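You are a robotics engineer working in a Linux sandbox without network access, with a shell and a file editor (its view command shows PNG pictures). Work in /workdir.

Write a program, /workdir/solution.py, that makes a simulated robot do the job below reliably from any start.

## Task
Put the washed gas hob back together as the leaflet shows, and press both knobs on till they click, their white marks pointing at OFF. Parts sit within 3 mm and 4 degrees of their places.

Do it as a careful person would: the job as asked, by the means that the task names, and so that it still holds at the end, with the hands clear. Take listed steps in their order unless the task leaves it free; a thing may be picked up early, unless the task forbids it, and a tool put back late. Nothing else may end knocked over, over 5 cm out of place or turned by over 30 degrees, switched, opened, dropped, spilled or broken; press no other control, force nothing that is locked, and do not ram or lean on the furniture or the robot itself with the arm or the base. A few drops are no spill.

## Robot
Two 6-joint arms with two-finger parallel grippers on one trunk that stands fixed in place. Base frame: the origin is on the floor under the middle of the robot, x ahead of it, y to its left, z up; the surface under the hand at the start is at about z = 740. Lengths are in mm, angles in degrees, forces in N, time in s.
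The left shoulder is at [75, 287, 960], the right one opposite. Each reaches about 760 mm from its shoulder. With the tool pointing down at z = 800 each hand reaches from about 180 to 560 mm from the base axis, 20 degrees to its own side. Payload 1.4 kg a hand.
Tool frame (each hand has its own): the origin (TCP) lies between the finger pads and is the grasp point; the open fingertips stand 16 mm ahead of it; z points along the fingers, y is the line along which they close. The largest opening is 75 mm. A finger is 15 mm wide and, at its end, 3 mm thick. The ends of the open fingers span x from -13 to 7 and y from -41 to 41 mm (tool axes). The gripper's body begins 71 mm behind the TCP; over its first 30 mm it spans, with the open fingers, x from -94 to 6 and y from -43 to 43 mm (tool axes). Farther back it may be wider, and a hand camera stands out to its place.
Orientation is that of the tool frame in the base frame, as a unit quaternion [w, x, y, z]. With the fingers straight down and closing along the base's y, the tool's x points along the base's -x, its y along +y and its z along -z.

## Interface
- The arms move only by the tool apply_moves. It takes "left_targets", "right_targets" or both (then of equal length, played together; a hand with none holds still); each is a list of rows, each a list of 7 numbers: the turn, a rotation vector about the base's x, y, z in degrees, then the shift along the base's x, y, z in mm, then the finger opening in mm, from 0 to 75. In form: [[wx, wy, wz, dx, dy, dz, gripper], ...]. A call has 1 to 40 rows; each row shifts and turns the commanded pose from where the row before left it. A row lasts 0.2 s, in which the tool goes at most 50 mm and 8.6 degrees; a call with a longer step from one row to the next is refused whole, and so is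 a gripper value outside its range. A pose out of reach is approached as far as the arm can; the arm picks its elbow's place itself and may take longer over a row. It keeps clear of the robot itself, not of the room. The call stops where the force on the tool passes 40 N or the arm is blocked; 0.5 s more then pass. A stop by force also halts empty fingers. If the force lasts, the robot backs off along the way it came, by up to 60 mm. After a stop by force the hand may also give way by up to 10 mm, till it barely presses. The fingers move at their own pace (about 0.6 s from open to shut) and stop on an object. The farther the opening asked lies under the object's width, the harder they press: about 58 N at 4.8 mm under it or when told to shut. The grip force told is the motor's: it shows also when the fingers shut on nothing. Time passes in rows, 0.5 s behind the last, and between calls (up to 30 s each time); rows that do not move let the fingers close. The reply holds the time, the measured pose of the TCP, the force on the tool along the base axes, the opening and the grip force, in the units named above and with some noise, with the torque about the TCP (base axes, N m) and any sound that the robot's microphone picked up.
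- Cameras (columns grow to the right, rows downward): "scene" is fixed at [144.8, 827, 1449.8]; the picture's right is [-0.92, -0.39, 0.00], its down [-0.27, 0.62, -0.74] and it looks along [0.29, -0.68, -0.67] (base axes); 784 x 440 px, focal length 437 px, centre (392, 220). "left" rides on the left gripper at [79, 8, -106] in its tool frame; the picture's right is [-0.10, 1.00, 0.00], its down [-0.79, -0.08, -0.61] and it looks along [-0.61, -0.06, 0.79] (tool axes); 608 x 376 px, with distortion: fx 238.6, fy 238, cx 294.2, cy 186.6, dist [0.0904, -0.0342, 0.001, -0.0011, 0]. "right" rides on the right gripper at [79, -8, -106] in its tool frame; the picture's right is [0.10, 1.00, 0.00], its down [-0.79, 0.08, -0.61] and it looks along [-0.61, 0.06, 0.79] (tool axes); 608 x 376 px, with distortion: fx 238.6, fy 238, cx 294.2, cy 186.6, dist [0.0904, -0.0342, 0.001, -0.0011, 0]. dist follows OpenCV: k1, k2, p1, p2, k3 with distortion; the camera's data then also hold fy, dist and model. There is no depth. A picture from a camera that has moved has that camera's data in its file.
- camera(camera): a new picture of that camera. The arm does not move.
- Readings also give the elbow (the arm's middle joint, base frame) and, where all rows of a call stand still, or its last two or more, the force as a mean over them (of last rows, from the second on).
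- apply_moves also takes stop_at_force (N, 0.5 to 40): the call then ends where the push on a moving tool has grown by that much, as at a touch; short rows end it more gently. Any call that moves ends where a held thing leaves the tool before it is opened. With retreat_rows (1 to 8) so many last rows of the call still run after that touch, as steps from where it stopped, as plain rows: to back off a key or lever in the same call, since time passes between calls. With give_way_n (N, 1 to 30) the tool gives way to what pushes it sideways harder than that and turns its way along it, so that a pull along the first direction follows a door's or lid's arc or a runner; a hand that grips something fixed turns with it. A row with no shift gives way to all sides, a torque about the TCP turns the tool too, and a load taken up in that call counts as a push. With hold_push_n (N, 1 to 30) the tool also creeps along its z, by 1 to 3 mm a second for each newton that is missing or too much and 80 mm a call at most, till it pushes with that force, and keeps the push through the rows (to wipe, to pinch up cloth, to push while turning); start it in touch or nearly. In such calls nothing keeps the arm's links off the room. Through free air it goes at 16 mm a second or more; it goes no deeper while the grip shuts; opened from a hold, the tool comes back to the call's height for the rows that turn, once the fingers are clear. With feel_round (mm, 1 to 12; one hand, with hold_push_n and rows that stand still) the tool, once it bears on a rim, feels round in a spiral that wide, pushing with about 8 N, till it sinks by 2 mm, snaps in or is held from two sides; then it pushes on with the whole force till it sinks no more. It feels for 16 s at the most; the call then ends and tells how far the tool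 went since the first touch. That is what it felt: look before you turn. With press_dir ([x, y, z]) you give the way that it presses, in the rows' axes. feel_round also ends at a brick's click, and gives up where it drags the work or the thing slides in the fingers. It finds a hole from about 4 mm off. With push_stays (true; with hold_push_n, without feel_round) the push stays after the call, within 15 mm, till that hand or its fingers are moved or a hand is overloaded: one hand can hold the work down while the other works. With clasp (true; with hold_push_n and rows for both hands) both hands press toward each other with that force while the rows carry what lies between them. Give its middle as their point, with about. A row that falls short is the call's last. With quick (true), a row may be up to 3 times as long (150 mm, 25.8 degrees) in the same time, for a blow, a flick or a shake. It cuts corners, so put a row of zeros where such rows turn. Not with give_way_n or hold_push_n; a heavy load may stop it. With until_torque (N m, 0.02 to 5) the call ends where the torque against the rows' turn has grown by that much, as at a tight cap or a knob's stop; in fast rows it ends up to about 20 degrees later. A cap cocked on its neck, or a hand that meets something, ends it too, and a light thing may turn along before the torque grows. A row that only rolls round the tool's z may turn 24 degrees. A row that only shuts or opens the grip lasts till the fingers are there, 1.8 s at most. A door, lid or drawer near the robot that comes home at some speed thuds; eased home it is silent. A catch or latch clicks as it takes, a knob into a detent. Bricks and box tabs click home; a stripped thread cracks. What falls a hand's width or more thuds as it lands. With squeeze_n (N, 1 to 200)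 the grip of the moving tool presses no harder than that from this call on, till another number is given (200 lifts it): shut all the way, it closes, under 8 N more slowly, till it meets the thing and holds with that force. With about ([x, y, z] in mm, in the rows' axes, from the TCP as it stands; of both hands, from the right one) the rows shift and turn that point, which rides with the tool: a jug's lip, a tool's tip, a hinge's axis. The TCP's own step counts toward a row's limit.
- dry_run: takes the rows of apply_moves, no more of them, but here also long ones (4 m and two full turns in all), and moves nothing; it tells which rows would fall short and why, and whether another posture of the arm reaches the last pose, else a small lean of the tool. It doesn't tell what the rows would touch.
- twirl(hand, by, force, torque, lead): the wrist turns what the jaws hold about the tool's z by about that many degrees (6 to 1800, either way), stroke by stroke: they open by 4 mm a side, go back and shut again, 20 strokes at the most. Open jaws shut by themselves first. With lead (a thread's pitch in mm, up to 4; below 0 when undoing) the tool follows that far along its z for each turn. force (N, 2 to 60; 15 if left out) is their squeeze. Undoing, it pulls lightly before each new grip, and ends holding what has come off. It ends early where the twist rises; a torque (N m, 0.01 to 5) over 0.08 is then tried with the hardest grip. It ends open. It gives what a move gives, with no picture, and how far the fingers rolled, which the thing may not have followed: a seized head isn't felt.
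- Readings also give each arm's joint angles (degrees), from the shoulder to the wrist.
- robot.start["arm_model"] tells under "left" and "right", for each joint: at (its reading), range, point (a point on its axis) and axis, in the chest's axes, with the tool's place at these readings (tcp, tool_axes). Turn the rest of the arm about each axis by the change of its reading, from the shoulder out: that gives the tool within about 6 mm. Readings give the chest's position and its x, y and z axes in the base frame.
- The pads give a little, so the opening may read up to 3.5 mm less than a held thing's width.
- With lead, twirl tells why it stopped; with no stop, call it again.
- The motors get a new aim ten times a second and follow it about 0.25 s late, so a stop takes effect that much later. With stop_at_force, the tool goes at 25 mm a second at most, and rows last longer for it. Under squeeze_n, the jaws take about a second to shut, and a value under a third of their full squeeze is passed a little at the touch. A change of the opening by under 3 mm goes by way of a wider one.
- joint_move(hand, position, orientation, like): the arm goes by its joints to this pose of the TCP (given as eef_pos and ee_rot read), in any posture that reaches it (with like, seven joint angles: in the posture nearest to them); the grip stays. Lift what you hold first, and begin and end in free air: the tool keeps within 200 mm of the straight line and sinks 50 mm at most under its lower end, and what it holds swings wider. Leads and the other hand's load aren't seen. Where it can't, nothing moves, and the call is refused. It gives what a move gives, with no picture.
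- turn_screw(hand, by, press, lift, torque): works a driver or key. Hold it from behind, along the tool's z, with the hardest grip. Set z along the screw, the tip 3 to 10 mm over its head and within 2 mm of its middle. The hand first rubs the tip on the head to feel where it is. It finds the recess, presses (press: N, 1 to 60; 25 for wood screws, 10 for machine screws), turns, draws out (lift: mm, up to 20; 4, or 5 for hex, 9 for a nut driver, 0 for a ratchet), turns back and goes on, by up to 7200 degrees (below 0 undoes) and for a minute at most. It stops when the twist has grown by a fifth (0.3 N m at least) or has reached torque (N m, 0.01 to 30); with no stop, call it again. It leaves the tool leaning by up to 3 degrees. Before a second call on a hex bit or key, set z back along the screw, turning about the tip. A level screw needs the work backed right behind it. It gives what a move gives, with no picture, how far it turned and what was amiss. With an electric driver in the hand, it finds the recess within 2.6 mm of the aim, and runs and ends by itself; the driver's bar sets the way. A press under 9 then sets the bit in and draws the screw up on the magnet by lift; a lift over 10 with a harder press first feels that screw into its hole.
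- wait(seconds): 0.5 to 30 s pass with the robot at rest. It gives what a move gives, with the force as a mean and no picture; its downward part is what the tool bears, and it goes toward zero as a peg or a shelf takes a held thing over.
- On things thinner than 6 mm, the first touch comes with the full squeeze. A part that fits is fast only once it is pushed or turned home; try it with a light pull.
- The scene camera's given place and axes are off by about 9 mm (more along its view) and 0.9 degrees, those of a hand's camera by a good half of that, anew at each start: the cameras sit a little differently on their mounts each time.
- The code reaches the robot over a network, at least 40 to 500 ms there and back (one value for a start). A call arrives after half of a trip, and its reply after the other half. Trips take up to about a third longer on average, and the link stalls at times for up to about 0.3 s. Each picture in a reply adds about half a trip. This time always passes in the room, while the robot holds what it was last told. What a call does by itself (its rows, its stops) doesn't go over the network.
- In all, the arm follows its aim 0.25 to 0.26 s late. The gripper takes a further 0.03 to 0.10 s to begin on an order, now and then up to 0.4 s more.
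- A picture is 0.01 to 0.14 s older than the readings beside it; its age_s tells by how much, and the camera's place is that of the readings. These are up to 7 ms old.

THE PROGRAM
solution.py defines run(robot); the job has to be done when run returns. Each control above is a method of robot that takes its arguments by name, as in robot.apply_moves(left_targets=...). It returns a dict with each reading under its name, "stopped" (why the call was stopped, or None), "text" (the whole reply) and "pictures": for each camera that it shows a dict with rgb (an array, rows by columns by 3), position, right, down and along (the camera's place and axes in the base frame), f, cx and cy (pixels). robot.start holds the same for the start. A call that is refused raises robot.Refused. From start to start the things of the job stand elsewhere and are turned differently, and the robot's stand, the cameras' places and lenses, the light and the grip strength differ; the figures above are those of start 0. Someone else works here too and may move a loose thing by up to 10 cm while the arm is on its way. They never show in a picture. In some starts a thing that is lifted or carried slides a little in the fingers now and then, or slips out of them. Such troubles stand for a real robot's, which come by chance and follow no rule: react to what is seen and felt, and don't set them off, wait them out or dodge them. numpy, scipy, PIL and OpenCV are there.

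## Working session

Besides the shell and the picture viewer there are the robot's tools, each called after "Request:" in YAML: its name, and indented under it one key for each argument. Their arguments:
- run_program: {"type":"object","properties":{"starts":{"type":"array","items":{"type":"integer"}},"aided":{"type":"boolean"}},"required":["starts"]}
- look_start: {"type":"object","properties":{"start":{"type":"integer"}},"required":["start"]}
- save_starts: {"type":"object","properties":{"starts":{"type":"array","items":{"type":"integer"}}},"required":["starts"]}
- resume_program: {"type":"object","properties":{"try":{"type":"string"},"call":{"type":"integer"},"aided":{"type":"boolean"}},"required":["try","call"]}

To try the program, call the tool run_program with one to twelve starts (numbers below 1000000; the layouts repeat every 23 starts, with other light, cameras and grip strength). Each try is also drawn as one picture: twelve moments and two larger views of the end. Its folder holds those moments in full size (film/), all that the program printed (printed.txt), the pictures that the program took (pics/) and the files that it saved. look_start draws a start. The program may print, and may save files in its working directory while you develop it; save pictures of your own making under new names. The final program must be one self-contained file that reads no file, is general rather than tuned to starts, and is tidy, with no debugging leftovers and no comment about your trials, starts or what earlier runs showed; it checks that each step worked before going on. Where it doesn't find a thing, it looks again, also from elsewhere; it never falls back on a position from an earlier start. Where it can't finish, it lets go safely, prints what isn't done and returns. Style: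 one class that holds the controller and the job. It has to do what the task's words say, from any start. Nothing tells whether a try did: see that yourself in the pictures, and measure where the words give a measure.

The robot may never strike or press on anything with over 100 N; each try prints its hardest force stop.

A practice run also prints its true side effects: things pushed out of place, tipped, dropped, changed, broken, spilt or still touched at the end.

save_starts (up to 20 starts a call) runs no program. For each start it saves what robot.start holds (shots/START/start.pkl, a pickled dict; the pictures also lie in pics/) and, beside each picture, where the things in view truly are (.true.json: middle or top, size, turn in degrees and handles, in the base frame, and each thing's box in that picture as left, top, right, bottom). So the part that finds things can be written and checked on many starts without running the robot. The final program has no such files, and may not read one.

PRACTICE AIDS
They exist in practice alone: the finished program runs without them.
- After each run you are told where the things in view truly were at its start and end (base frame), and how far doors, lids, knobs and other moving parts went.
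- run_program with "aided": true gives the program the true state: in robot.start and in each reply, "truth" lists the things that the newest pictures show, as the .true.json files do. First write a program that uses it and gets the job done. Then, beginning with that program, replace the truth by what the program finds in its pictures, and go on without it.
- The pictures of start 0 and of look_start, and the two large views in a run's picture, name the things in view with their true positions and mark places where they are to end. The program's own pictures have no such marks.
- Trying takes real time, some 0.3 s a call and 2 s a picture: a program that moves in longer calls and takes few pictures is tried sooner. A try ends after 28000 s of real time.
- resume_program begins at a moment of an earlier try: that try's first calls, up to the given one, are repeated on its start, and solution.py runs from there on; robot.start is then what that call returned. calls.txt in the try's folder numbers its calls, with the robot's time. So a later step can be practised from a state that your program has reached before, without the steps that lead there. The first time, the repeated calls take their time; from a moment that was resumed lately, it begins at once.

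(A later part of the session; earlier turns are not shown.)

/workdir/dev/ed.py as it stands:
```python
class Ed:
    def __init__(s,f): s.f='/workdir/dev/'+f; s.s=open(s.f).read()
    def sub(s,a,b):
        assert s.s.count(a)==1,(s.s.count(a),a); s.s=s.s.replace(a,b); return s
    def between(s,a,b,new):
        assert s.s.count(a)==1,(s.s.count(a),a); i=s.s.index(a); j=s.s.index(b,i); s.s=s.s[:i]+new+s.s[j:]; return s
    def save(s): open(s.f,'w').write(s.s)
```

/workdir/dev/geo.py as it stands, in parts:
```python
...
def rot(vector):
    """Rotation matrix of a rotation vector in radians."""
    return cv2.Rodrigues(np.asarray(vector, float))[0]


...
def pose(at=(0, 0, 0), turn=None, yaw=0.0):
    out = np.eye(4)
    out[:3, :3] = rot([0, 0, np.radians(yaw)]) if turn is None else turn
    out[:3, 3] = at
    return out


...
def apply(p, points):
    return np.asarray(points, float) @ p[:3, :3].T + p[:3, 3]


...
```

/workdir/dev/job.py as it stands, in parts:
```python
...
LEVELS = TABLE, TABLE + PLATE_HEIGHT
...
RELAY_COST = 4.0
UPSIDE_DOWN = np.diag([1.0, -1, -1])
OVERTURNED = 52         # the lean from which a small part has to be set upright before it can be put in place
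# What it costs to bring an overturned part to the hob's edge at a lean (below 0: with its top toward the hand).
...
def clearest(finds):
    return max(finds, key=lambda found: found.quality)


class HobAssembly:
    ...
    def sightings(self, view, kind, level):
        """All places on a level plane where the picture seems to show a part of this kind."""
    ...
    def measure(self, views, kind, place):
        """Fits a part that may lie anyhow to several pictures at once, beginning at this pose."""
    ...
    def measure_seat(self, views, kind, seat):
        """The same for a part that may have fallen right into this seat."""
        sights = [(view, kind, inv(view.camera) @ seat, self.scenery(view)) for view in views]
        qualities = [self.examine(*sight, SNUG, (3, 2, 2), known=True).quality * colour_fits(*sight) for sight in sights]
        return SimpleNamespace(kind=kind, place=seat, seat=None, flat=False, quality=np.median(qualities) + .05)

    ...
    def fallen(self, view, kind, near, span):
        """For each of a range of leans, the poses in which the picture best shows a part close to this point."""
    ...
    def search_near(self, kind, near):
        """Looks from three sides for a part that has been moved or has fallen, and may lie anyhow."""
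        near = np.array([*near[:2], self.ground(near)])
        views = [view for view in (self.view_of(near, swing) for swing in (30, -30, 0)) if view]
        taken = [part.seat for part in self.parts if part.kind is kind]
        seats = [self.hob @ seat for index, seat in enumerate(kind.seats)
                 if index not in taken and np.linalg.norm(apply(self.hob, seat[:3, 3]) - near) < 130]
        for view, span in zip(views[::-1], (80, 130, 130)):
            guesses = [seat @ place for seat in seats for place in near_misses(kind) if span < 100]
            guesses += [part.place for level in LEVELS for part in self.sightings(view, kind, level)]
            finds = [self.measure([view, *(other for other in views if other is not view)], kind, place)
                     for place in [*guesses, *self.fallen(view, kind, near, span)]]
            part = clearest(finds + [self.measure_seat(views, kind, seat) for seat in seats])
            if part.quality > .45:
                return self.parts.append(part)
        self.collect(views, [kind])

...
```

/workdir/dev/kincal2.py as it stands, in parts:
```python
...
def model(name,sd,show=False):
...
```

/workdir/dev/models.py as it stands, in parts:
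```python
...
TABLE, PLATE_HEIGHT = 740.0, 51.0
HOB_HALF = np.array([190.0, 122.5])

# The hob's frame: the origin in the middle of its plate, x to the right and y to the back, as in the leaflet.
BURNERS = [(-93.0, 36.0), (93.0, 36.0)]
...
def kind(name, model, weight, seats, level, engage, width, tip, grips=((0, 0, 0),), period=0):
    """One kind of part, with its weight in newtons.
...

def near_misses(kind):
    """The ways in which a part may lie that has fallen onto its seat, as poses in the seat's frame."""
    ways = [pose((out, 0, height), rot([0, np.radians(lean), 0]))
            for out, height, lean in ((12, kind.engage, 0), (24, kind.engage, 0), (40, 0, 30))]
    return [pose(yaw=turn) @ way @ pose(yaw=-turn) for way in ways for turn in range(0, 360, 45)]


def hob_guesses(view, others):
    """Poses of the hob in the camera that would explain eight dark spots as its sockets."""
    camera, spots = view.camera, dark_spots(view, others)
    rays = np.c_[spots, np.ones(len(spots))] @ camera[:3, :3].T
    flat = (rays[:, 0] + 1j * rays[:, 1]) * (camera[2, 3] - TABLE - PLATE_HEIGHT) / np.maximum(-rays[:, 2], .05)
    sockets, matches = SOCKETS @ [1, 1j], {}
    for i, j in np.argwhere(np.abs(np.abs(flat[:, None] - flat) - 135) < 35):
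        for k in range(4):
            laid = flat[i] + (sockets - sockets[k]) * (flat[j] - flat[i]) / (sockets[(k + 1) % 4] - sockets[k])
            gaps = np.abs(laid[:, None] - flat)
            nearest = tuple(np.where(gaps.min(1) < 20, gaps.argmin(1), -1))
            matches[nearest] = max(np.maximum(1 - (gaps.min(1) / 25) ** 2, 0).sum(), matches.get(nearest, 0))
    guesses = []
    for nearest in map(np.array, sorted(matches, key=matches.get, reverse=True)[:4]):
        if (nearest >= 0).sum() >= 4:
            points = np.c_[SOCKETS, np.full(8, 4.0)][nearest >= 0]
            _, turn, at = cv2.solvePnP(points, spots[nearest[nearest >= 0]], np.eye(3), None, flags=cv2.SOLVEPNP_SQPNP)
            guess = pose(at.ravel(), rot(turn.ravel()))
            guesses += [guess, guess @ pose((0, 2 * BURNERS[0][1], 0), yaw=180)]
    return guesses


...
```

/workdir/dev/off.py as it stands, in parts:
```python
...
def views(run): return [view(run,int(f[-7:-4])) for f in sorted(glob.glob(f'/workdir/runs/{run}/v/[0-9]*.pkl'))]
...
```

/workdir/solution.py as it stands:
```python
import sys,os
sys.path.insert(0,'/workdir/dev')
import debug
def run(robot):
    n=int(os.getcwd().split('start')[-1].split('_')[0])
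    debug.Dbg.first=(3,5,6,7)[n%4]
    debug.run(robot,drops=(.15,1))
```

```bash
cd /workdir/dev && PYTHONPATH=. python3 - <<'E'
from ed import Ed
e=Ed('models.py')
e.between('''def near_misses(kind):''','''def hob_guesses(''','''def near_misses(kind):
    """The ways in which a part may lie that has fallen onto its seat, as poses in the seat's frame."""
    ways = [pose((out, 0, height), rot([0, np.radians(lean), 0]))
            for out, height, lean in ((12, kind.engage, 0), (24, kind.engage, 0), (40, 0, 30), (50, -5, -15))]
    ways += [way @ pose((0, 0, kind.height), UPSIDE_DOWN) for way in ways if kind.radius < 50]
    return [pose(yaw=turn) @ way @ pose(yaw=-turn) for way in ways for turn in range(0, 360, 30)]


''')
e.sub('''HOB_HALF = np.array([190.0, 122.5])
''','''HOB_HALF = np.array([190.0, 122.5])
UPSIDE_DOWN = np.diag([1.0, -1.0, -1.0])
''')
e.save()
e=Ed('job.py')
e.sub('''UPSIDE_DOWN = np.diag([1.0, -1, -1])
''','')
e.between('''        for view, span in zip(views[::-1], (80, 130, 130)):''','''            if part.quality > .45:''','''        for index, span in zip(range(len(views)), (80, 130, 130)):
            view, *_ = views = [views[-1], *views[:-1]]
            guesses = [seat @ place for seat in seats for place in near_misses(kind) if index == 0]
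            guesses += [part.place for level in LEVELS for part in self.sightings(view, kind, level)]
            finds = [self.measure(views, kind, place) for place in [*guesses, *self.fallen(view, kind, near, span)]]
            part = clearest(finds + [self.measure_seat(views, kind, seat) for seat in seats])
            if .25 < part.quality < .6:     # it may be there, but lie otherwise
                guesses = self.fallen(view, kind, apply(part.place, kind.model.centre), 12)
                part = clearest([part, *(self.measure(views, kind, place) for place in guesses)])
''')
e.sub('''        for index, span in zip(range(len(views)), (80, 130, 130)):
            view, *_ = views = [views[-1], *views[:-1]]
            guesses = [seat @ place for seat in seats for place in near_misses(kind) if index == 0]
''','''        for view, span in zip(views[::-1], (80, 130, 130)):
            views.sort(key=lambda other: other is not view)
            guesses = [seat @ place for seat in seats for place in near_misses(kind) if span < 100]
''')
e.save()
E
cd /workdir; (python3 /tmp/loc2.py 053*342:108 049*326:71 > /tmp/a.txt 2>&1 &  python3 /tmp/loc2.py 053*340:76 049*326:113 049*324:19 049*327:88 053*338:140 > /tmp/b.txt 2>&1; wait); cat /tmp/a.txt /tmp/b.txt
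```

```text
053_start342 108 hob knob 168s ([390.0, 38.0, 804.0], 130) MISSING
    #163 q 0.41 [382.6  44.1 806.3] lean 93
    #138 q 0.36 [385.9  43.9 809.3] lean 93
    #228 q 0.33 [379.5  49.  810.4] lean 156
049_start326 71 small burner crown 10s ([524.0, -87.0, 811.0], 54) 
    #76 q 0.61 [ 558.  -107.1  816.5] lean 138
    #78 q 0.32 [530.  -83.7 807. ] lean 146
    #29 q 0.31 [548.  -86.8 806.4] lean 41
053_start340 76 large burner cap 20s ([549.0, 77.0, 815.0], 165) 
    #94 q 0.60 [559.   80.1 816.7] lean 164
    #132 q 0.26 [547.2  85.  815. ] lean 43
    #142 q 0.22 [543.6  87.2 819.5] lean 128
049_start326 113 large burner cap 17s ([515.0, 88.0, 829.0], 0) 
    #5 q 0.62 [522.   80.7 828.4] lean 0
    #7 q 0.37 [520.4  76.  836.2] lean 8
    #45 q 0.37 [474.9  62.1 817.9] lean 25
049_start324 19 drip ring 15s ([615.0, 61.0, 813.0], 17) 
    #84 q 0.51 [629.6  66.  813.3] lean 17
    #17 q 0.26 [636.2  60.5 813.3] lean 12
    #5 q 0.26 [635.6  53.1 813.4] lean 5
049_start327 88 large burner cap 14s ([626.0, 172.0, 822.0], 0) 
    #123 q 0.62 [616.3 167.6 821.4] lean 0
    #11 q 0.46 [611.1 162.6 828.2] lean 12
    #0 q 0.45 [623.2 154.8 819.2] lean 18
053_start338 140 hob knob 31s ([461.0, -268.0, 755.0], 0) 
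    #117 q 0.61 [577.3  73.8 809.9] lean 153
    #118 q 0.40 [566.4  77.3 821.3] lean 155
    #111 q 0.37 [563.4  83.5 828.6] lean 123
```

```bash
cd /workdir && ls && ls dev && wc -l dev/*.py && cat dev/build.py
```

```text
dev
pics
runs
shots
solution.py
start0
__pycache__
arm.py
arm_v5.py
build.py
debug.py
ed.py
fitfinger.py
fitfinger2.py
fithob.py
fithob2.py
fitknob.py
geo.py
geo_v5.py
good.pkl
hobP.pkl
job.py
job_before12.py
job_pre_tidy.py
job_v5.py
job_v6pre.py
kin.py
kincal.py
kincal2.py
lg
models.py
models_v5.py
mont.py
off.py
parts.py
partsP.pkl
plans.py
sm
solution_v1.py
solution_v2.py
solution_v3.py
solution_v4.py
solution_v5.py
survtest.py
usedev.sh
util.py
   138 dev/arm.py
   138 dev/arm_v5.py
    12 dev/build.py
   162 dev/debug.py
     7 dev/ed.py
    36 dev/fitfinger.py
    11 dev/fitfinger2.py
    56 dev/fithob.py
    11 dev/fithob2.py
    32 dev/fitknob.py
   368 dev/geo.py
   368 dev/geo_v5.py
  1070 dev/job.py
   757 dev/job_before12.py
   886 dev/job_pre_tidy.py
   921 dev/job_v5.py
  1004 dev/job_v6pre.py
    30 dev/kin.py
    49 dev/kincal.py
    36 dev/kincal2.py
   153 dev/models.py
   114 dev/models_v5.py
    16 dev/mont.py
    24 dev/off.py
    40 dev/parts.py
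    36 dev/plans.py
  1277 dev/solution_v1.py
  1321 dev/solution_v2.py
  1366 dev/solution_v3.py
  1533 dev/solution_v4.py
  1550 dev/solution_v5.py
    21 dev/survtest.py
    53 dev/util.py
 13596 total
"""Concatenates the sources into the self-contained solution.py."""
import re
HEAD='''"""Puts a gas hob back together with two soft arms.

The hand cameras fit edge models of the hob and its parts to each picture. The hob also serves as the
calibration target that tells where each hand truly is. Every part is picked, lined up over its seat by
sight, lowered and checked, in the order of the leaflet; the knobs are pressed on till they click.
Where the spindles lie out of reach, the hob is drawn nearer for the last steps and pushed back afterwards.
"""
'''
parts=[re.sub(r'^from (geo|arm|models) import \*\n','',open(f'/workdir/dev/{n}.py').read(),flags=re.M).strip('\n') for n in ('geo','models','arm','job')]
open('/workdir/solution.py','w').write(HEAD+'\n\n\n'.join(parts)+'\n')
```

```bash
cd /workdir && cat dev/job.py | sed -n 1,560p
```

```text
from arm import *
from models import *
# ---------------------------------------------------------------- the controller and the job

BEARINGS = np.arange(0, 360, 10)
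TILTS = np.array([-26, -19, -12, -5, 3, 11, 20, 27, 34, 40, 45, 50, 55, 60])
LEVELS = TABLE, TABLE + PLATE_HEIGHT
FREE_SIGHT = unit(np.array([0, -.36, 1]))       # a line of sight that the fingers leave free
LYING_FLAT, LYING_ANYHOW = spread((5, 5, 1.5), (.7, .7, 8)), spread((5, 5, 3), (6, 6, 8))
SNUG, SLID_ON_TABLE = spread(.7, 1), spread((15, 15, 1), (.3, .3, 8))
STILL = np.radians([.04, .06, .08, .08, .1, .25])       # joint steps too small to bother with
RUN_UP = np.radians(.9)         # a joint sticks and jumps over shorter ways than this
MOST_BIAS = np.radians([.6, 1.2, 1.5, 1.8, 1, 1])
SHOULDER = np.eye(6)[1]
RELAY_COST = 4.0
OVERTURNED = 52         # the lean from which a small part has to be set upright before it can be put in place
# What it costs to bring an overturned part to the hob's edge at a lean (below 0: with its top toward the hand).
RIGHTING_COST = [-180, -172, -165, -135, -120, -40, 10, 45, 60, 165, 172], [9, 9, 40, 8, 2, 0, 0, 6, 40, 40, 9]
HOB_END = 159           # how far from its middle a hand takes hold of the hob
KNOB_REACH = 595        # from a shoulder, for a hand that has to come down behind the pan supports
MOUNT_GUESSES = [(x, y, z) for x, y in ((0, 0), (6, 0), (-6, 0), (0, 6), (0, -6)) for z in range(-24, 25, 8)]

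# What each arm looks at first: a point (outward, away, up from the hob's middle), distance, swing and tilt.
SURVEY = [(20, 0, 0, 270, -25, 25), (70, -20, 0, 230, 25, 35), (40, -40, 0, 260, 0, 10),
          (110, -200, -50, 310, 0, 5), (340, -180, -50, 310, 0, 5), (330, 50, -50, 310, -15, 15)]


def clearest(finds):
    return max(finds, key=lambda found: found.quality)


class HobAssembly:
    """Puts the hob together. A step that goes wrong raises RuntimeError, and its part is tried anew."""

    def __init__(self, robot):
        self.robot = robot
        self.arms = [self.new_arm("left", 1), self.new_arm("right", -1)]
        self.hob = None         # the hob's pose; all other poses are measured against it
        self.front = None       # the same, turned so that its y points away from the robot
        self.home = None        # that pose as it was at first
        self.hob_moved = False  # whether the hob's pose is only guessed, since a hand has moved it
        self.wall = -BODY_SIDE - 10     # the wall on the right is no nearer than the robot's plate and the parts allow
        self.parts = []
        self.spots = []         # places on the table where a part has lain
        self.lost_at = None     # where a part was last known to be before it went missing
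        self.tried = []         # grasps already tried on the part in work
        self.clicked = False    # whether the last thing heard of a knob was that it took hold

    def new_arm(self, name, side):
        arm = SimpleNamespace(name=name, side=side, shoulder=np.array([60.0, 300 * side, 960]), opening=75, load=None,
                              calibration=EXPECTED.copy(), doubt=np.diag(DOUBT ** 2), sightings=0, finger_sightings=0,
                              play=np.zeros(6), bias=np.radians([0, -.14, 0, -.07, 0, 0]), parked=False, astray=False)
        arm.q = self.joints_in(self.robot.start, arm)
        arm.command = forward(0, arm.q)
        arm.width = self.robot.start[name + "_gripper_width"]
        arm.last_look = forward(arm.shoulder, arm.q)
        arm.mount = inv(arm.last_look) @ camera_pose(self.robot.start["pictures"][name])
        return arm

    # ------------------------------------------------------------ moving

    @staticmethod
    def joints_in(reply, arm):
        """The arm's joint angles in a reply, sharpened by the finer reading of the tool's position."""
        a = reply[arm.name + "_joint angles"]
        q = np.radians([-arm.side * a[0], a[1], a[3], a[4], arm.side * (a[5] - 90), arm.side * a[6]])
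        miss = apply(inv(forward(arm.shoulder, q)), reply[arm.name + "_eef_pos"])
        return q + np.linalg.pinv(jacobian(lambda angles: forward(0, angles), q)[:3], .1) @ miss

    @staticmethod
    def note_joints(arm, q):
        arm.play, arm.q = np.clip(arm.play + (q - arm.q) / PLAY_WIDTH, -1, 1), q

    def tool(self, arm):
        return true_tool(arm, arm.q, arm.calibration)

    def send(self, arm, aims):
        """Leads the arm's command through these joint angles, a row each, in steps as the robot will round them."""
        rows = []
        for aim in aims:
            goal = forward(0, aim)
            turn, shift = np.degrees(rotvec(goal[:3, :3] @ arm.command[:3, :3].T)), (goal - arm.command)[:3, 3]
            pieces = int(max(np.linalg.norm(turn) / 8, np.linalg.norm(shift) / 45)) + 1
            turn, shift = (turn / pieces).round(2), (shift / pieces).round(1)
            axes = rot(np.radians(pieces * turn)) @ arm.command[:3, :3]
            arm.command = pose(arm.command[:3, 3] + pieces * shift, axes)
            rows += [[*turn.tolist(), *shift.tolist(), float(arm.opening)]] * pieces
        for first in range(0, len(rows), 40):
            trouble = self.heed(arm, self.robot.apply_moves(**{arm.name + "_targets": rows[first:first + 40]}))
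            if trouble:
                raise RuntimeError(f"the {arm.name} arm was stopped: {trouble}")
            if arm.load is not None and not self.is_gripped(arm, arm.load):
                raise RuntimeError(f"the {arm.load.kind.name} has slipped out of the fingers")

    def heed(self, arm, reply):
        """Takes the readings from a move's reply, and tells why the move fell short, if it did."""
        self.listen(reply)
        self.note_joints(arm, self.joints_in(reply, arm))
        arm.posture, arm.width = reply[arm.name + "_joint angles"], reply[arm.name + "_gripper_width"]
        arm.parked = False
        trouble = reply["stopped"] or next((key for key in reply if "hand out of reach" in key), None)
        if trouble:
            arm.command, arm.astray = forward(0, arm.q), True
        return trouble

    def rebase(self, arm):
        """After a stop the arm's command is only roughly known; this commands its present pose outright."""
        arm.command, arm.astray = forward(0, arm.q), False
        turn = np.roll(Rotation.from_matrix(arm.command[:3, :3]).as_quat(), 1)
        self.heed(arm, self.robot.joint_move(hand=arm.name, position=(arm.shoulder + arm.command[:3, 3]).tolist(),
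                                             orientation=turn.tolist(), like=list(map(float, arm.posture))))

    def listen(self, reply):
        sounds = str(reply.get("heard"))
        if "snap" in sounds or "pop" in sounds:
            self.clicked = sounds.rfind("snap") > sounds.rfind("pop")
        return reply

    def relax(self, arm, push=0.0):
        """Eases the aims to where the joints are, so that the hand presses down with no more than so many newtons."""
        self.send(arm, np.linspace(inverse(0, arm.command), arm.q + arm.bias + push * yielding(arm.q, PAD), 8))

    def set_fingers(self, arm, opening, **squeeze):
        arm.opening, rows = opening, [[0, 0, 0, 0, 0, 0, float(opening)]] * 2
        self.heed(arm, self.robot.apply_moves(**{arm.name + "_targets": rows}, **squeeze))

    @staticmethod
    def bearing(arm, q):
        """The aim that holds the joints at these angles, with the load that the hand bears."""
        return q + arm.bias - (0 if arm.load is None else arm.load.kind.weight * yielding(q, arm.grip[:3, 3]))

    def drive(self, arm, waypoints, pace=24, free=True):
        """Moves by the joints through the waypoints, each aimed ahead by its friction, its play and its bias.

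        In free air, what a joint misses at the end corrects its bias.
        """
        if arm.astray:
            self.rebase(arm)
        aims = []
        for goal in waypoints:
            sense = np.sign(goal - arm.q) * (np.abs(goal - arm.q) > STILL)
            step = np.abs(sense) * (goal - arm.q - arm.calibration[PLAY] * (sense - arm.play))
            way = [forward(0, arm.q + share * step) for share in np.linspace(0, 1, 7)]
            count = int(6 * max(max(np.linalg.norm(d[:3]) / pace, np.linalg.norm(d[3:]) / np.radians(pace / 5.5))
                                for d in map(offset, way, way[1:]))) + 1 + 2 * sense.any()
            first, last = (self.bearing(arm, q) + sense * friction_lag(q) for q in (arm.q, arm.q + step))
            aims += [first + (last - first) * (1 - np.cos(np.pi * k / count)) / 2 for k in range(1, count + 1)]
            self.note_joints(arm, arm.q + step)
        end = arm.q
        self.send(arm, aims + aims[-1:])
        if free and np.linalg.norm((forward(0, end) - forward(0, arm.q))[:3, 3]) > 28:
            self.relax(arm)
            raise RuntimeError(f"the {arm.name} hand is held up on its way")
        if free:
            arm.bias = np.clip(arm.bias + .4 * (end - arm.q) * (np.abs(step) > RUN_UP / 2), -MOST_BIAS, MOST_BIAS)

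    def trim(self, arm, frame, shift, turn=None):
        """Shifts a frame on the tool a little sideways, and turns it, by the wrist, which is finer than the arm."""
        rates, step = rates_of(arm, frame), np.zeros(6)
        if turn is None:
            step[3:5] = np.linalg.solve(rates[:2, 3:5], shift)
        else:
            step[3:] = np.linalg.solve(rates[[0, 1, 5], 3:], [*shift, np.radians(turn)])
        step *= np.abs(step) > STILL
        run_up = np.sign(step) * np.maximum(np.abs(step), RUN_UP)
        self.drive(arm, [arm.q + step - run_up, arm.q + step], pace=8)

    def rise(self, arm, height):
        self.drive(arm, [self.reachable(arm, lifted(self.tool(arm), height))], pace=8)

    def reachable(self, arm, tool):
        """Joint angles for this pose, or for one drawn back toward the shoulder as far as the arm needs."""
        back = unit((arm.shoulder - tool[:3, 3]) * [1, 1, 0])
        for distance in range(0, 400, 4):
            q = joints_for(arm, pose(back * distance) @ tool)
            if q[2] > JOINT_LOW[2] + np.radians(6):
                break
        return np.clip(q, JOINT_LOW + np.radians(3), JOINT_HIGH - np.radians(3))

    def travel(self, arm, goal):
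        """Goes up, across and down to a pose, no higher than needed to keep clear of everything."""
        for other in self.arms:
            if other is not arm and not other.parked and self.hob is not None:
                self.park(other)
        self.cross(arm, goal)

    def cross(self, arm, goal):
        start, ways = self.tool(arm), []
        for height in np.arange(min(start[2, 3], goal[2, 3]), max(start[2, 3], goal[2, 3], 1000) + 1, 12):
            a, b = (self.reachable(arm, lifted(p, max(height - p[2, 3], 0))) for p in (start, goal))
            tools = [true_tool(arm, a + share * (b - a), arm.calibration) for share in np.linspace(0, 1, 25)]
            gaps = self.clearance(arm, tools, max(arm.width, arm.opening), walls=False)
            ways.append(((np.maximum(28 - gaps, 0) ** 2).sum(), a, b))
            if gaps.min() > 28:
                break
        _, a, b = min(ways, key=lambda way: way[0])
        self.drive(arm, [a, b, self.reachable(arm, goal)], pace=24 if arm.load is None else 18)

    def park(self, arm):
        middle = 0 if self.hob is None else self.hob[1, 3] / 2
        self.cross(arm, pose((220, max(middle + 380 * arm.side, self.wall + 110), 1020), facing(20 * arm.side, 15)))
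        arm.parked = True

    def obstacles(self, *but):
        """A search tree of points on the known parts and on what stands up from the hob."""
        things = [apply(part.place, part.kind.model.points) for part in self.parts
                  if all(part is not other for other in but)]
        return cKDTree(np.vstack([apply(self.hob, HOB.points[HOB.points[:, 2] > 8]), *things]))

    def clearance(self, arm, tools, opening, gripped=None, walls=True):
        """For each pose of the tool, the gap between the hand with its load and all else but the part to be gripped."""
        tools, balls = np.array(tools), hand_balls(arm, opening)
        if self.hob is None:
            return np.full(len(tools), np.inf)
        if arm.load is not None:
            points = apply(arm.grip, arm.load.kind.model.points[::5])
            balls = np.vstack([balls, np.c_[points, np.zeros(len(points))]])
        q = np.array([joints_for(arm, tool) for tool in tools])
        balls = np.tile(np.vstack([balls, np.zeros(4)]), (len(q), 1, 1))
        balls[:, -1] = [wrist_ball(angles) for angles in q]
        p, own = (np.einsum("nij,nkj->nki", t[:, :3, :3], balls[..., :3]) + t[:, None, :3, 3]
                  for t in (tools, np.array([forward(arm.shoulder, angles) for angles in q])))
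        x, y, z = np.moveaxis(apply(inv(self.front), p), -1, 0)
        if gripped is not None:
            z[:, :12] += 14     # fingertips are meant to come close to what the part lies on
        things = self.obstacles(gripped, arm.load).query(p, distance_upper_bound=80)[0]
        hob = np.linalg.norm(np.maximum([np.abs(x) - HOB_HALF[0], np.abs(y) - HOB_HALF[1], z], 0), axis=0)
        body = np.linalg.norm(np.maximum([own[..., 0] - BODY_FRONT, own[..., 2] - BODY_TOP], 0), axis=0)
        leaflet = np.maximum(.87 * (HOB_HALF[1] - y) + .5 * (z + PLATE_HEIGHT), np.abs(x) - 270)
        gaps = [z + PLATE_HEIGHT, hob, body, leaflet, things] + [p[..., 1] - self.wall, 660 - np.abs(x)] * walls
        return (np.min(gaps, axis=0) - balls[..., 3]).min(1)

    def strain(self, arm, tools, point, opening, gripped=None):
        """What speaks against each pose: joints near their limits, things near the hand, the point out of sight."""
        q = np.array([joints_for(arm, lifted(tool, 15)) for tool in tools])
        room, gap = room_in_joints(q), np.zeros(len(q))
        if (room > 8).any():
            gap[room > 8] = self.clearance(arm, np.array(tools)[room > 8], opening, gripped)
        x, _, z, _ = (np.array(tools) @ arm.mount[:, 3] + [0, 0, 30, 0]).T
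        sight = x + (point[0] - 30 - x) * np.maximum(z - BODY_TOP, 0) / np.maximum(z - point[2], 1)
        cost = (np.maximum([(30 - room) / 12, (16 - gap) / 6, (BODY_FRONT + 10 - sight) / 6], 0) ** 2).sum(0)
        cost += 20 * (gap < 1) + ((q[:, [0, 4, 5]] / [1.5, .8, 1.5]) ** 2).sum(1)
        return np.where((room > 8) & (gap > -3), cost, np.inf)

    # ------------------------------------------------------------ seeing

    def look(self, arm):
        """Takes a picture with the hand's camera and calibrates the arm on what it shows of the hob."""
        picture = self.listen(self.robot.camera(camera=arm.name))["pictures"][arm.name]
        view, tool = develop(picture), camera_pose(picture) @ inv(arm.mount)
        view.arm, view.q = arm, inverse(arm.shoulder, tool)
        moved = offset(arm.last_look, tool)
        fade = np.ones(len(DOUBT))
        fade[LOCAL] = .85 * np.exp(-np.linalg.norm(moved[:3]) / 80 - np.linalg.norm(moved[3:]) / .3)
        arm.calibration, arm.last_look = arm.calibration * fade, tool
< truncated lines 256-325 >
...pectation(arm, hob_in_camera)
        found = fit(view, HOB, place, prior, others, (4, 3, 2, 2) if arm.sightings > 5 else (9, 6, 4, 3, 2, 2))
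        if found.share < .8 and arm.sightings < 6:
            tries = [fit(view, HOB, place, prior, others, start=guess) for guess in hob_guesses(view, others)
                     if np.linalg.norm(offset(place, guess)[3:]) < .5]
            found = max([found, *tries], key=lambda f: f.share * min(f.count, 150))
        elif found.share < .65 and found.seen > 90:
            doubt, arm.doubt = arm.doubt, arm.doubt + np.diag(SURPRISE ** 2)
            wider = fit(view, HOB, *self.expectation(arm, hob_in_camera), others, (12, 8, 5, 3, 2, 2))
            found, arm.doubt = (wider, arm.doubt) if wider.share > max(found.share + .2, .7) else (found, doubt)
        view.hob = found
        if (found.share > .55 and found.count > 25) if arm.sightings > 3 else (found.share > .77 and found.count > 200):
            self.learn(view, hob_in_camera, found)
            arm.sightings += 1

    def discover_hob(self, view):
        tries = [fit(view, HOB, guess, spread(20, 6), view.robot) for guess in hob_guesses(view, view.robot)]
        tries = [found for found in tries if found.share > .77 and found.count > 200]
        if tries:
            seen = view.camera @ max(tries, key=lambda found: found.share).place
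            self.hob = pose((*seen[:2, 3], TABLE + PLATE_HEIGHT), yaw=yaw_of(seen))
            self.front = self.hob @ pose(yaw=0 if self.hob[0, 1] > 0 else 180)
        return bool(tries)

    def track_hob(self, view):
        """Measures the hob anew after it has been moved: roughly at first, and then with its parts drawn along."""
        rough = [pose((x, y, 0), yaw=turn) for x, y in ((0, 0), (0, 12), (0, -12), (12, 0), (-12, 0))
                 for turn in range(-12, 13, 4)]
        for starts in (rough, [pose()]):
            place, others = inv(view.camera) @ self.hob, self.scenery(view, hob=False)
            found = max((fit(view, HOB, place, SLID_ON_TABLE, others, (12, 8, 5, 3, 2, 2), place @ start)
                         for start in starts), key=lambda f: f.share)
            if found.share > .5 and found.count > 80:
                seen = view.camera @ found.place
                self.move_hob(pose((*seen[:2, 3], self.hob[2, 3]), yaw=yaw_of(seen)) @ inv(self.hob))
        self.hob_moved = found.share < .65 or found.count < 100

    def move_hob(self, change):
        change = pose(change[:3, 3], yaw=yaw_of(change))        # or rounding errors would feed on themselves
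        self.hob, self.front = change @ self.hob, change @ self.front
        for part in self.parts:
            if part.seat is not None:
                part.place = change @ part.place

    def look_at(self, arm, point, distance=300, swing=0, tilt=12):
        """Takes a picture of a point from a pose that suits the arm, swung round the point by about so many degrees."""
        outward = np.degrees(np.arctan2(*(point - arm.shoulder)[1::-1]))
        choices = np.array([(a, t) for a in range(-50, 51, 10) for t in range(-16, 57, 8)])
        back = pose(-apply(arm.mount, FREE_SIGHT * distance))
        tools = [pose(point, facing(outward + a, t)) @ back for a, t in choices]
        costs = self.strain(arm, tools, point, 120) / 3 + (((choices - [swing, tilt]) / [14, 10]) ** 2).sum(1)
        if np.isinf(costs.min()):
            return None
        arm.opening = 75
        self.travel(arm, tools[costs.argmin()])
        return self.look(arm)

    def survey(self):
        """Lets each arm find the hob and learn its own errors on it from several sides, and then finds the parts."""
        for arm in self.arms:
            self.park(arm)
        views = []
        for arm in self.arms:
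            self.sight_hob(arm)
            for i, (x, y, z, distance, swing, tilt) in enumerate(SURVEY):
                view = self.look_at(arm, apply(self.front, (x * -arm.side, y, z)), distance, swing * arm.side, tilt)
                if i < 3 and arm is self.arms[0]:
                    self.anchor(arm)
                elif i >= 3:
                    views.append(view)
        self.home = self.front
        self.collect(views, KINDS)

    def sight_hob(self, arm):
        for x, y in ((560, 50), (660, 30), (460, 50), (560, -60), (560, 150), (660, -60), (460, -60)):
            point = np.array([x, y * arm.side, TABLE + PLATE_HEIGHT])
            if self.hob is None:
                self.look_at(arm, point - [40, 0, 0], 380, 15 * arm.side, 20)
            else:
                self.look_at(arm, point + (self.hob[:3, 3] - [560, 0, point[2]]), 330, 15 * arm.side, 20)
            if arm.sightings:
                return
        raise RuntimeError("the hob is not to be seen")

    def anchor(self, arm):
        """Shifts and turns the hob's assumed pose, so that this arm's shoulder comes to stand where it is meant to."""
        base = arm.calibration[BASE]
        change = pose(arm.shoulder) @ inv(pose(arm.shoulder + [*base[:2], 0], yaw=np.degrees(base[5])))
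        self.move_hob(change)
        base[:] = offset(pose(arm.shoulder), change @ nudged(pose(arm.shoulder), base))

    def examine(self, view, kind, place, others, prior=LYING_FLAT, reaches=(5, 3, 2, 2), start=None, known=False):
        """Fits a part near this pose in the camera; the result's quality is 0 where it can't be that part."""
        found = fit(view, kind.model, place, prior, others, reaches, start)
        if not kind.period:
            found.place = found.place @ pose(yaw=-yaw_of(inv(place) @ found.place))
        whole = len(visible_edges(view, kind.model, found.place, ()).points)
        found.quality = 0.0
        if known and found.count >= 10 or found.count >= 20 and colour_fits(view, kind, found.place, others):
            if kind.model is not KNOB or mark_fits(view, found.place):
                found.quality = found.share * min(found.seen / whole / .7, 1)
        return found

    def sight(self, view, slope, kind, place, span, others):
        """Looks for a part within span of this pose in the camera, turned in any way."""
        turns = {0: [0], 90: range(-40, 50, 10), 360: range(0, 360, 45)}[kind.period]
        score, place = max((scan(view, slope, kind.model, place @ pose(yaw=turn), span) for turn in turns),
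                           key=lambda result: result[0])
        if score < .25:
            return SimpleNamespace(place=place, quality=0.0)
        if kind.period == 360:
            place = max((scan(view, slope, kind.model, place @ pose(yaw=turn), 6) for turn in range(0, 360, 12)),
                        key=lambda result: result[0])[1]
        ends = (0, 180) if kind.period == 360 else (0,)
        return clearest(self.examine(view, kind, place @ pose(yaw=turn), others) for turn in ends)

    def sightings(self, view, kind, level):
        """All places on a level plane where the picture seems to show a part of this kind."""
        others = self.scenery(view, hob=level == TABLE)
        slope, eye = slopes(view, others, kind.brass), view.camera[:3, 3]
        rows, columns = view.grey.shape
        uv = np.array([(u, v) for u in range(44, columns, 87) for v in range(40, rows - 80, 70)])
        for ray in np.c_[unbend(view, uv), np.ones(len(uv))] @ view.camera[:3, :3].T:
            at = eye + ray * (eye[2] - level) / max(-ray[2], .01)
            distance = np.linalg.norm(at - eye)
            if distance < 460:
                span = .16 * distance ** 2 / (eye[2] - level)
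                found = self.sight(view, slope, kind, inv(view.camera) @ pose(at), span, others)
                place = view.camera @ found.place
                on_hob = (np.abs(apply(inv(self.front), place[:3, 3])[:2]) < HOB_HALF).all()
                on_table = self.in_bounds(place) and not on_hob
                if (on_table and found.quality > .5) if level == TABLE else (on_hob and found.quality > .65):
                    quality = found.quality * share_in_frame(view, kind.model, found.place) - distance / 3000
                    if quality > .2:
                        yield SimpleNamespace(kind=kind, place=place, seat=None, flat=level == TABLE, quality=quality)

    def in_bounds(self, place):
        """Whether a part can lie here; what shows behind the hob is the leaflet's drawing of one."""
        x, y = apply(inv(self.front), place[:3, 3])[:2]
        return abs(x) < 580 and y < (280 if abs(x) > 200 else 125)

    def collect(self, views, kinds, levels=(TABLE,), earlier=()):
        """Adds the missing parts, the clearest first, from what these pictures show and from an earlier list."""
        seen = [part for view in views if view for kind in kinds if self.missing(kind) for level in levels
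                for part in self.sightings(view, kind, level)]
        for part in earlier:
            part.quality *= .8
        for part in sorted([*seen, *earlier], key=lambda part: -part.quality):
            if self.missing(part.kind) and self.is_free(part.kind, part.place, share=.7):
                self.parts.append(part)
                self.wall = min(self.wall, part.place[1, 3] - min(part.kind.radius, 70) - 10)

    def measure(self, views, kind, place):
        """Fits a part that may lie anyhow to several pictures at once, beginning at this pose."""
        infos, qualities = np.zeros((len(views), 6, 6)), np.zeros(len(views))
        for reaches in ((8, 5, 3), (5, 3, 2), (2, 2)):
            for i, view in enumerate(views):
                prior = spread(12, 12) + (infos.sum(0) - infos[i]) / 2
                found = self.examine(view, kind, inv(view.camera) @ place, self.scenery(view), prior, reaches)
                place, infos[i], qualities[i] = view.camera @ found.place, found.info, found.quality
            if qualities.max() < .35:
                break
        points = apply(place, kind.model.points)
        gap = (points[:, 2] - self.ground(points)).min()
        propped = self.obstacles().query(points)[0].min() < 10
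        quality = qualities.mean() * self.in_bounds(place) - max(-gap - 1.5, 0 if propped else gap - 4, 0) / 12
        place = levelled(kind, place)
        if place[2, 2] < -.96 and gap < 8:      # upside down, it lies level on its broad top
            place = pose((*place[:2, 3], self.ground(place[:3, 3]) + kind.height), UPSIDE_DOWN)
        if "cap" in kind.name and abs(place[2, 2]) > .7:
            contrast = max(spigot_contrast(view, kind, inv(view.camera) @ place) for view in views)
            quality *= (contrast > .45) == (place[2, 2] < 0)
        if any(np.linalg.norm((part.place - place)[:3, 3]) < 12 and part.kind.name[-3:] == kind.name[-3:]
               for part in self.parts):
            quality = 0.0       # it is another part, and a known one
        flat = lean_of(place) < 1 and abs(place[2, 3] - TABLE) < 4
        return SimpleNamespace(kind=kind, place=place, seat=None, flat=flat, quality=quality)

    def measure_seat(self, views, kind, seat):
        """The same for a part that may have fallen right into this seat."""
        sights = [(view, kind, inv(view.camera) @ seat, self.scenery(view)) for view in views]
        qualities = [self.examine(*sight, SNUG, (3, 2, 2), known=True).quality * colour_fits(*sight) for sight in sights]
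        return SimpleNamespace(kind=kind, place=seat, seat=None, flat=False, quality=np.median(qualities) + .05)

    def ground(self, points):
        """The height of the table or of the hob's plate at these points."""
        return TABLE + PLATE_HEIGHT * (np.abs(apply(inv(self.hob), points)[..., :2]) < HOB_HALF - 6).all(-1)

    def fallen(self, view, kind, near, span):
        """For each of a range of leans, the poses in which the picture best shows a part close to this point."""
        slope = slopes(view, view.robot, kind.brass)
        for model, place in self.scenery(view)[len(view.robot):]:       # the edges of known things don't count
            edges = visible_edges(view, model, place, ())
            for u, v in pixels(view, flatten(place, edges.points, edges.tangents)[0]):
                cv2.circle(slope, (round(u), round(v)), 2, 0, -1)
        levels = [inv(view.camera) @ pose((*near[:2], TABLE + share * PLATE_HEIGHT)) for share in (0, .5, 1, 1.5)]
        leans = np.arange(0, 49, 12) if kind.radius > 50 else np.arange(0, 91 if kind.model is BEZEL else 181, 22.5)
        for lean in leans:
            finds = [scan(view, slope, kind.model, at @ place, span) for place in tumbles(kind, lean) for at in levels]
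            for _, place in sorted(finds, key=lambda find: -find[0])[:27 // len(leans)]:
                yield view.camera @ place

    def missing(self, kind):
        return len(kind.seats) - sum(part.kind is kind for part in self.parts)

    def is_free(self, kind, place, but=None, share=1.0):
        """Whether a part of this kind would lie clear of the loose parts here, by this share of their two radii."""
        return all(np.linalg.norm((part.place - place)[:2, 3]) / share
                   > min(part.kind.radius, 75) + min(kind.radius, 75)
                   for part in self.parts if part is not but and part.seat is None)

    def view_of(self, point, swing):
        return self.look_at(min(self.arms, key=lambda arm: np.linalg.norm(arm.shoulder - point)), point, 300, swing)

    def search_near(self, kind, near):
        """Looks from three sides for a part that has been moved or has fallen, and may lie anyhow."""
        near = np.array([*near[:2], self.ground(near)])
        views = [view for view in (self.view_of(near, swing) for swing in (30, -30, 0)) if view]
        taken = [part.seat for part in self.parts if part.kind is kind]
        seats = [self.hob @ seat for index, seat in enumerate(kind.seats)
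                 if index not in taken and np.linalg.norm(apply(self.hob, seat[:3, 3]) - near) < 130]
        for view, span in zip(views[::-1], (80, 130, 130)):
            views.sort(key=lambda other: other is not view)
            guesses = [seat @ place for seat in seats for place in near_misses(kind) if span < 100]
            guesses += [part.place for level in LEVELS for part in self.sightings(view, kind, level)]
            finds = [self.measure(views, kind, place) for place in [*guesses, *self.fallen(view, kind, near, span)]]
            part = clearest(finds + [self.measure_seat(views, kind, seat) for seat in seats])
            if .25 < part.quality < .6:     # it may be there, but lie otherwise
                guesses = self.fallen(view, kind, apply(part.place, kind.model.centre), 12)
                part = clearest([part, *(self.measure(views, kind, place) for place in guesses)])
            if part.quality > .45:
                return self.parts.append(part)
        self.collect(views, [kind])

    def search_all_over(self, swing, outward, away):
        """Takes stock of the loose parts anew, from viewpoints that are swung and shifted by so much."""
```

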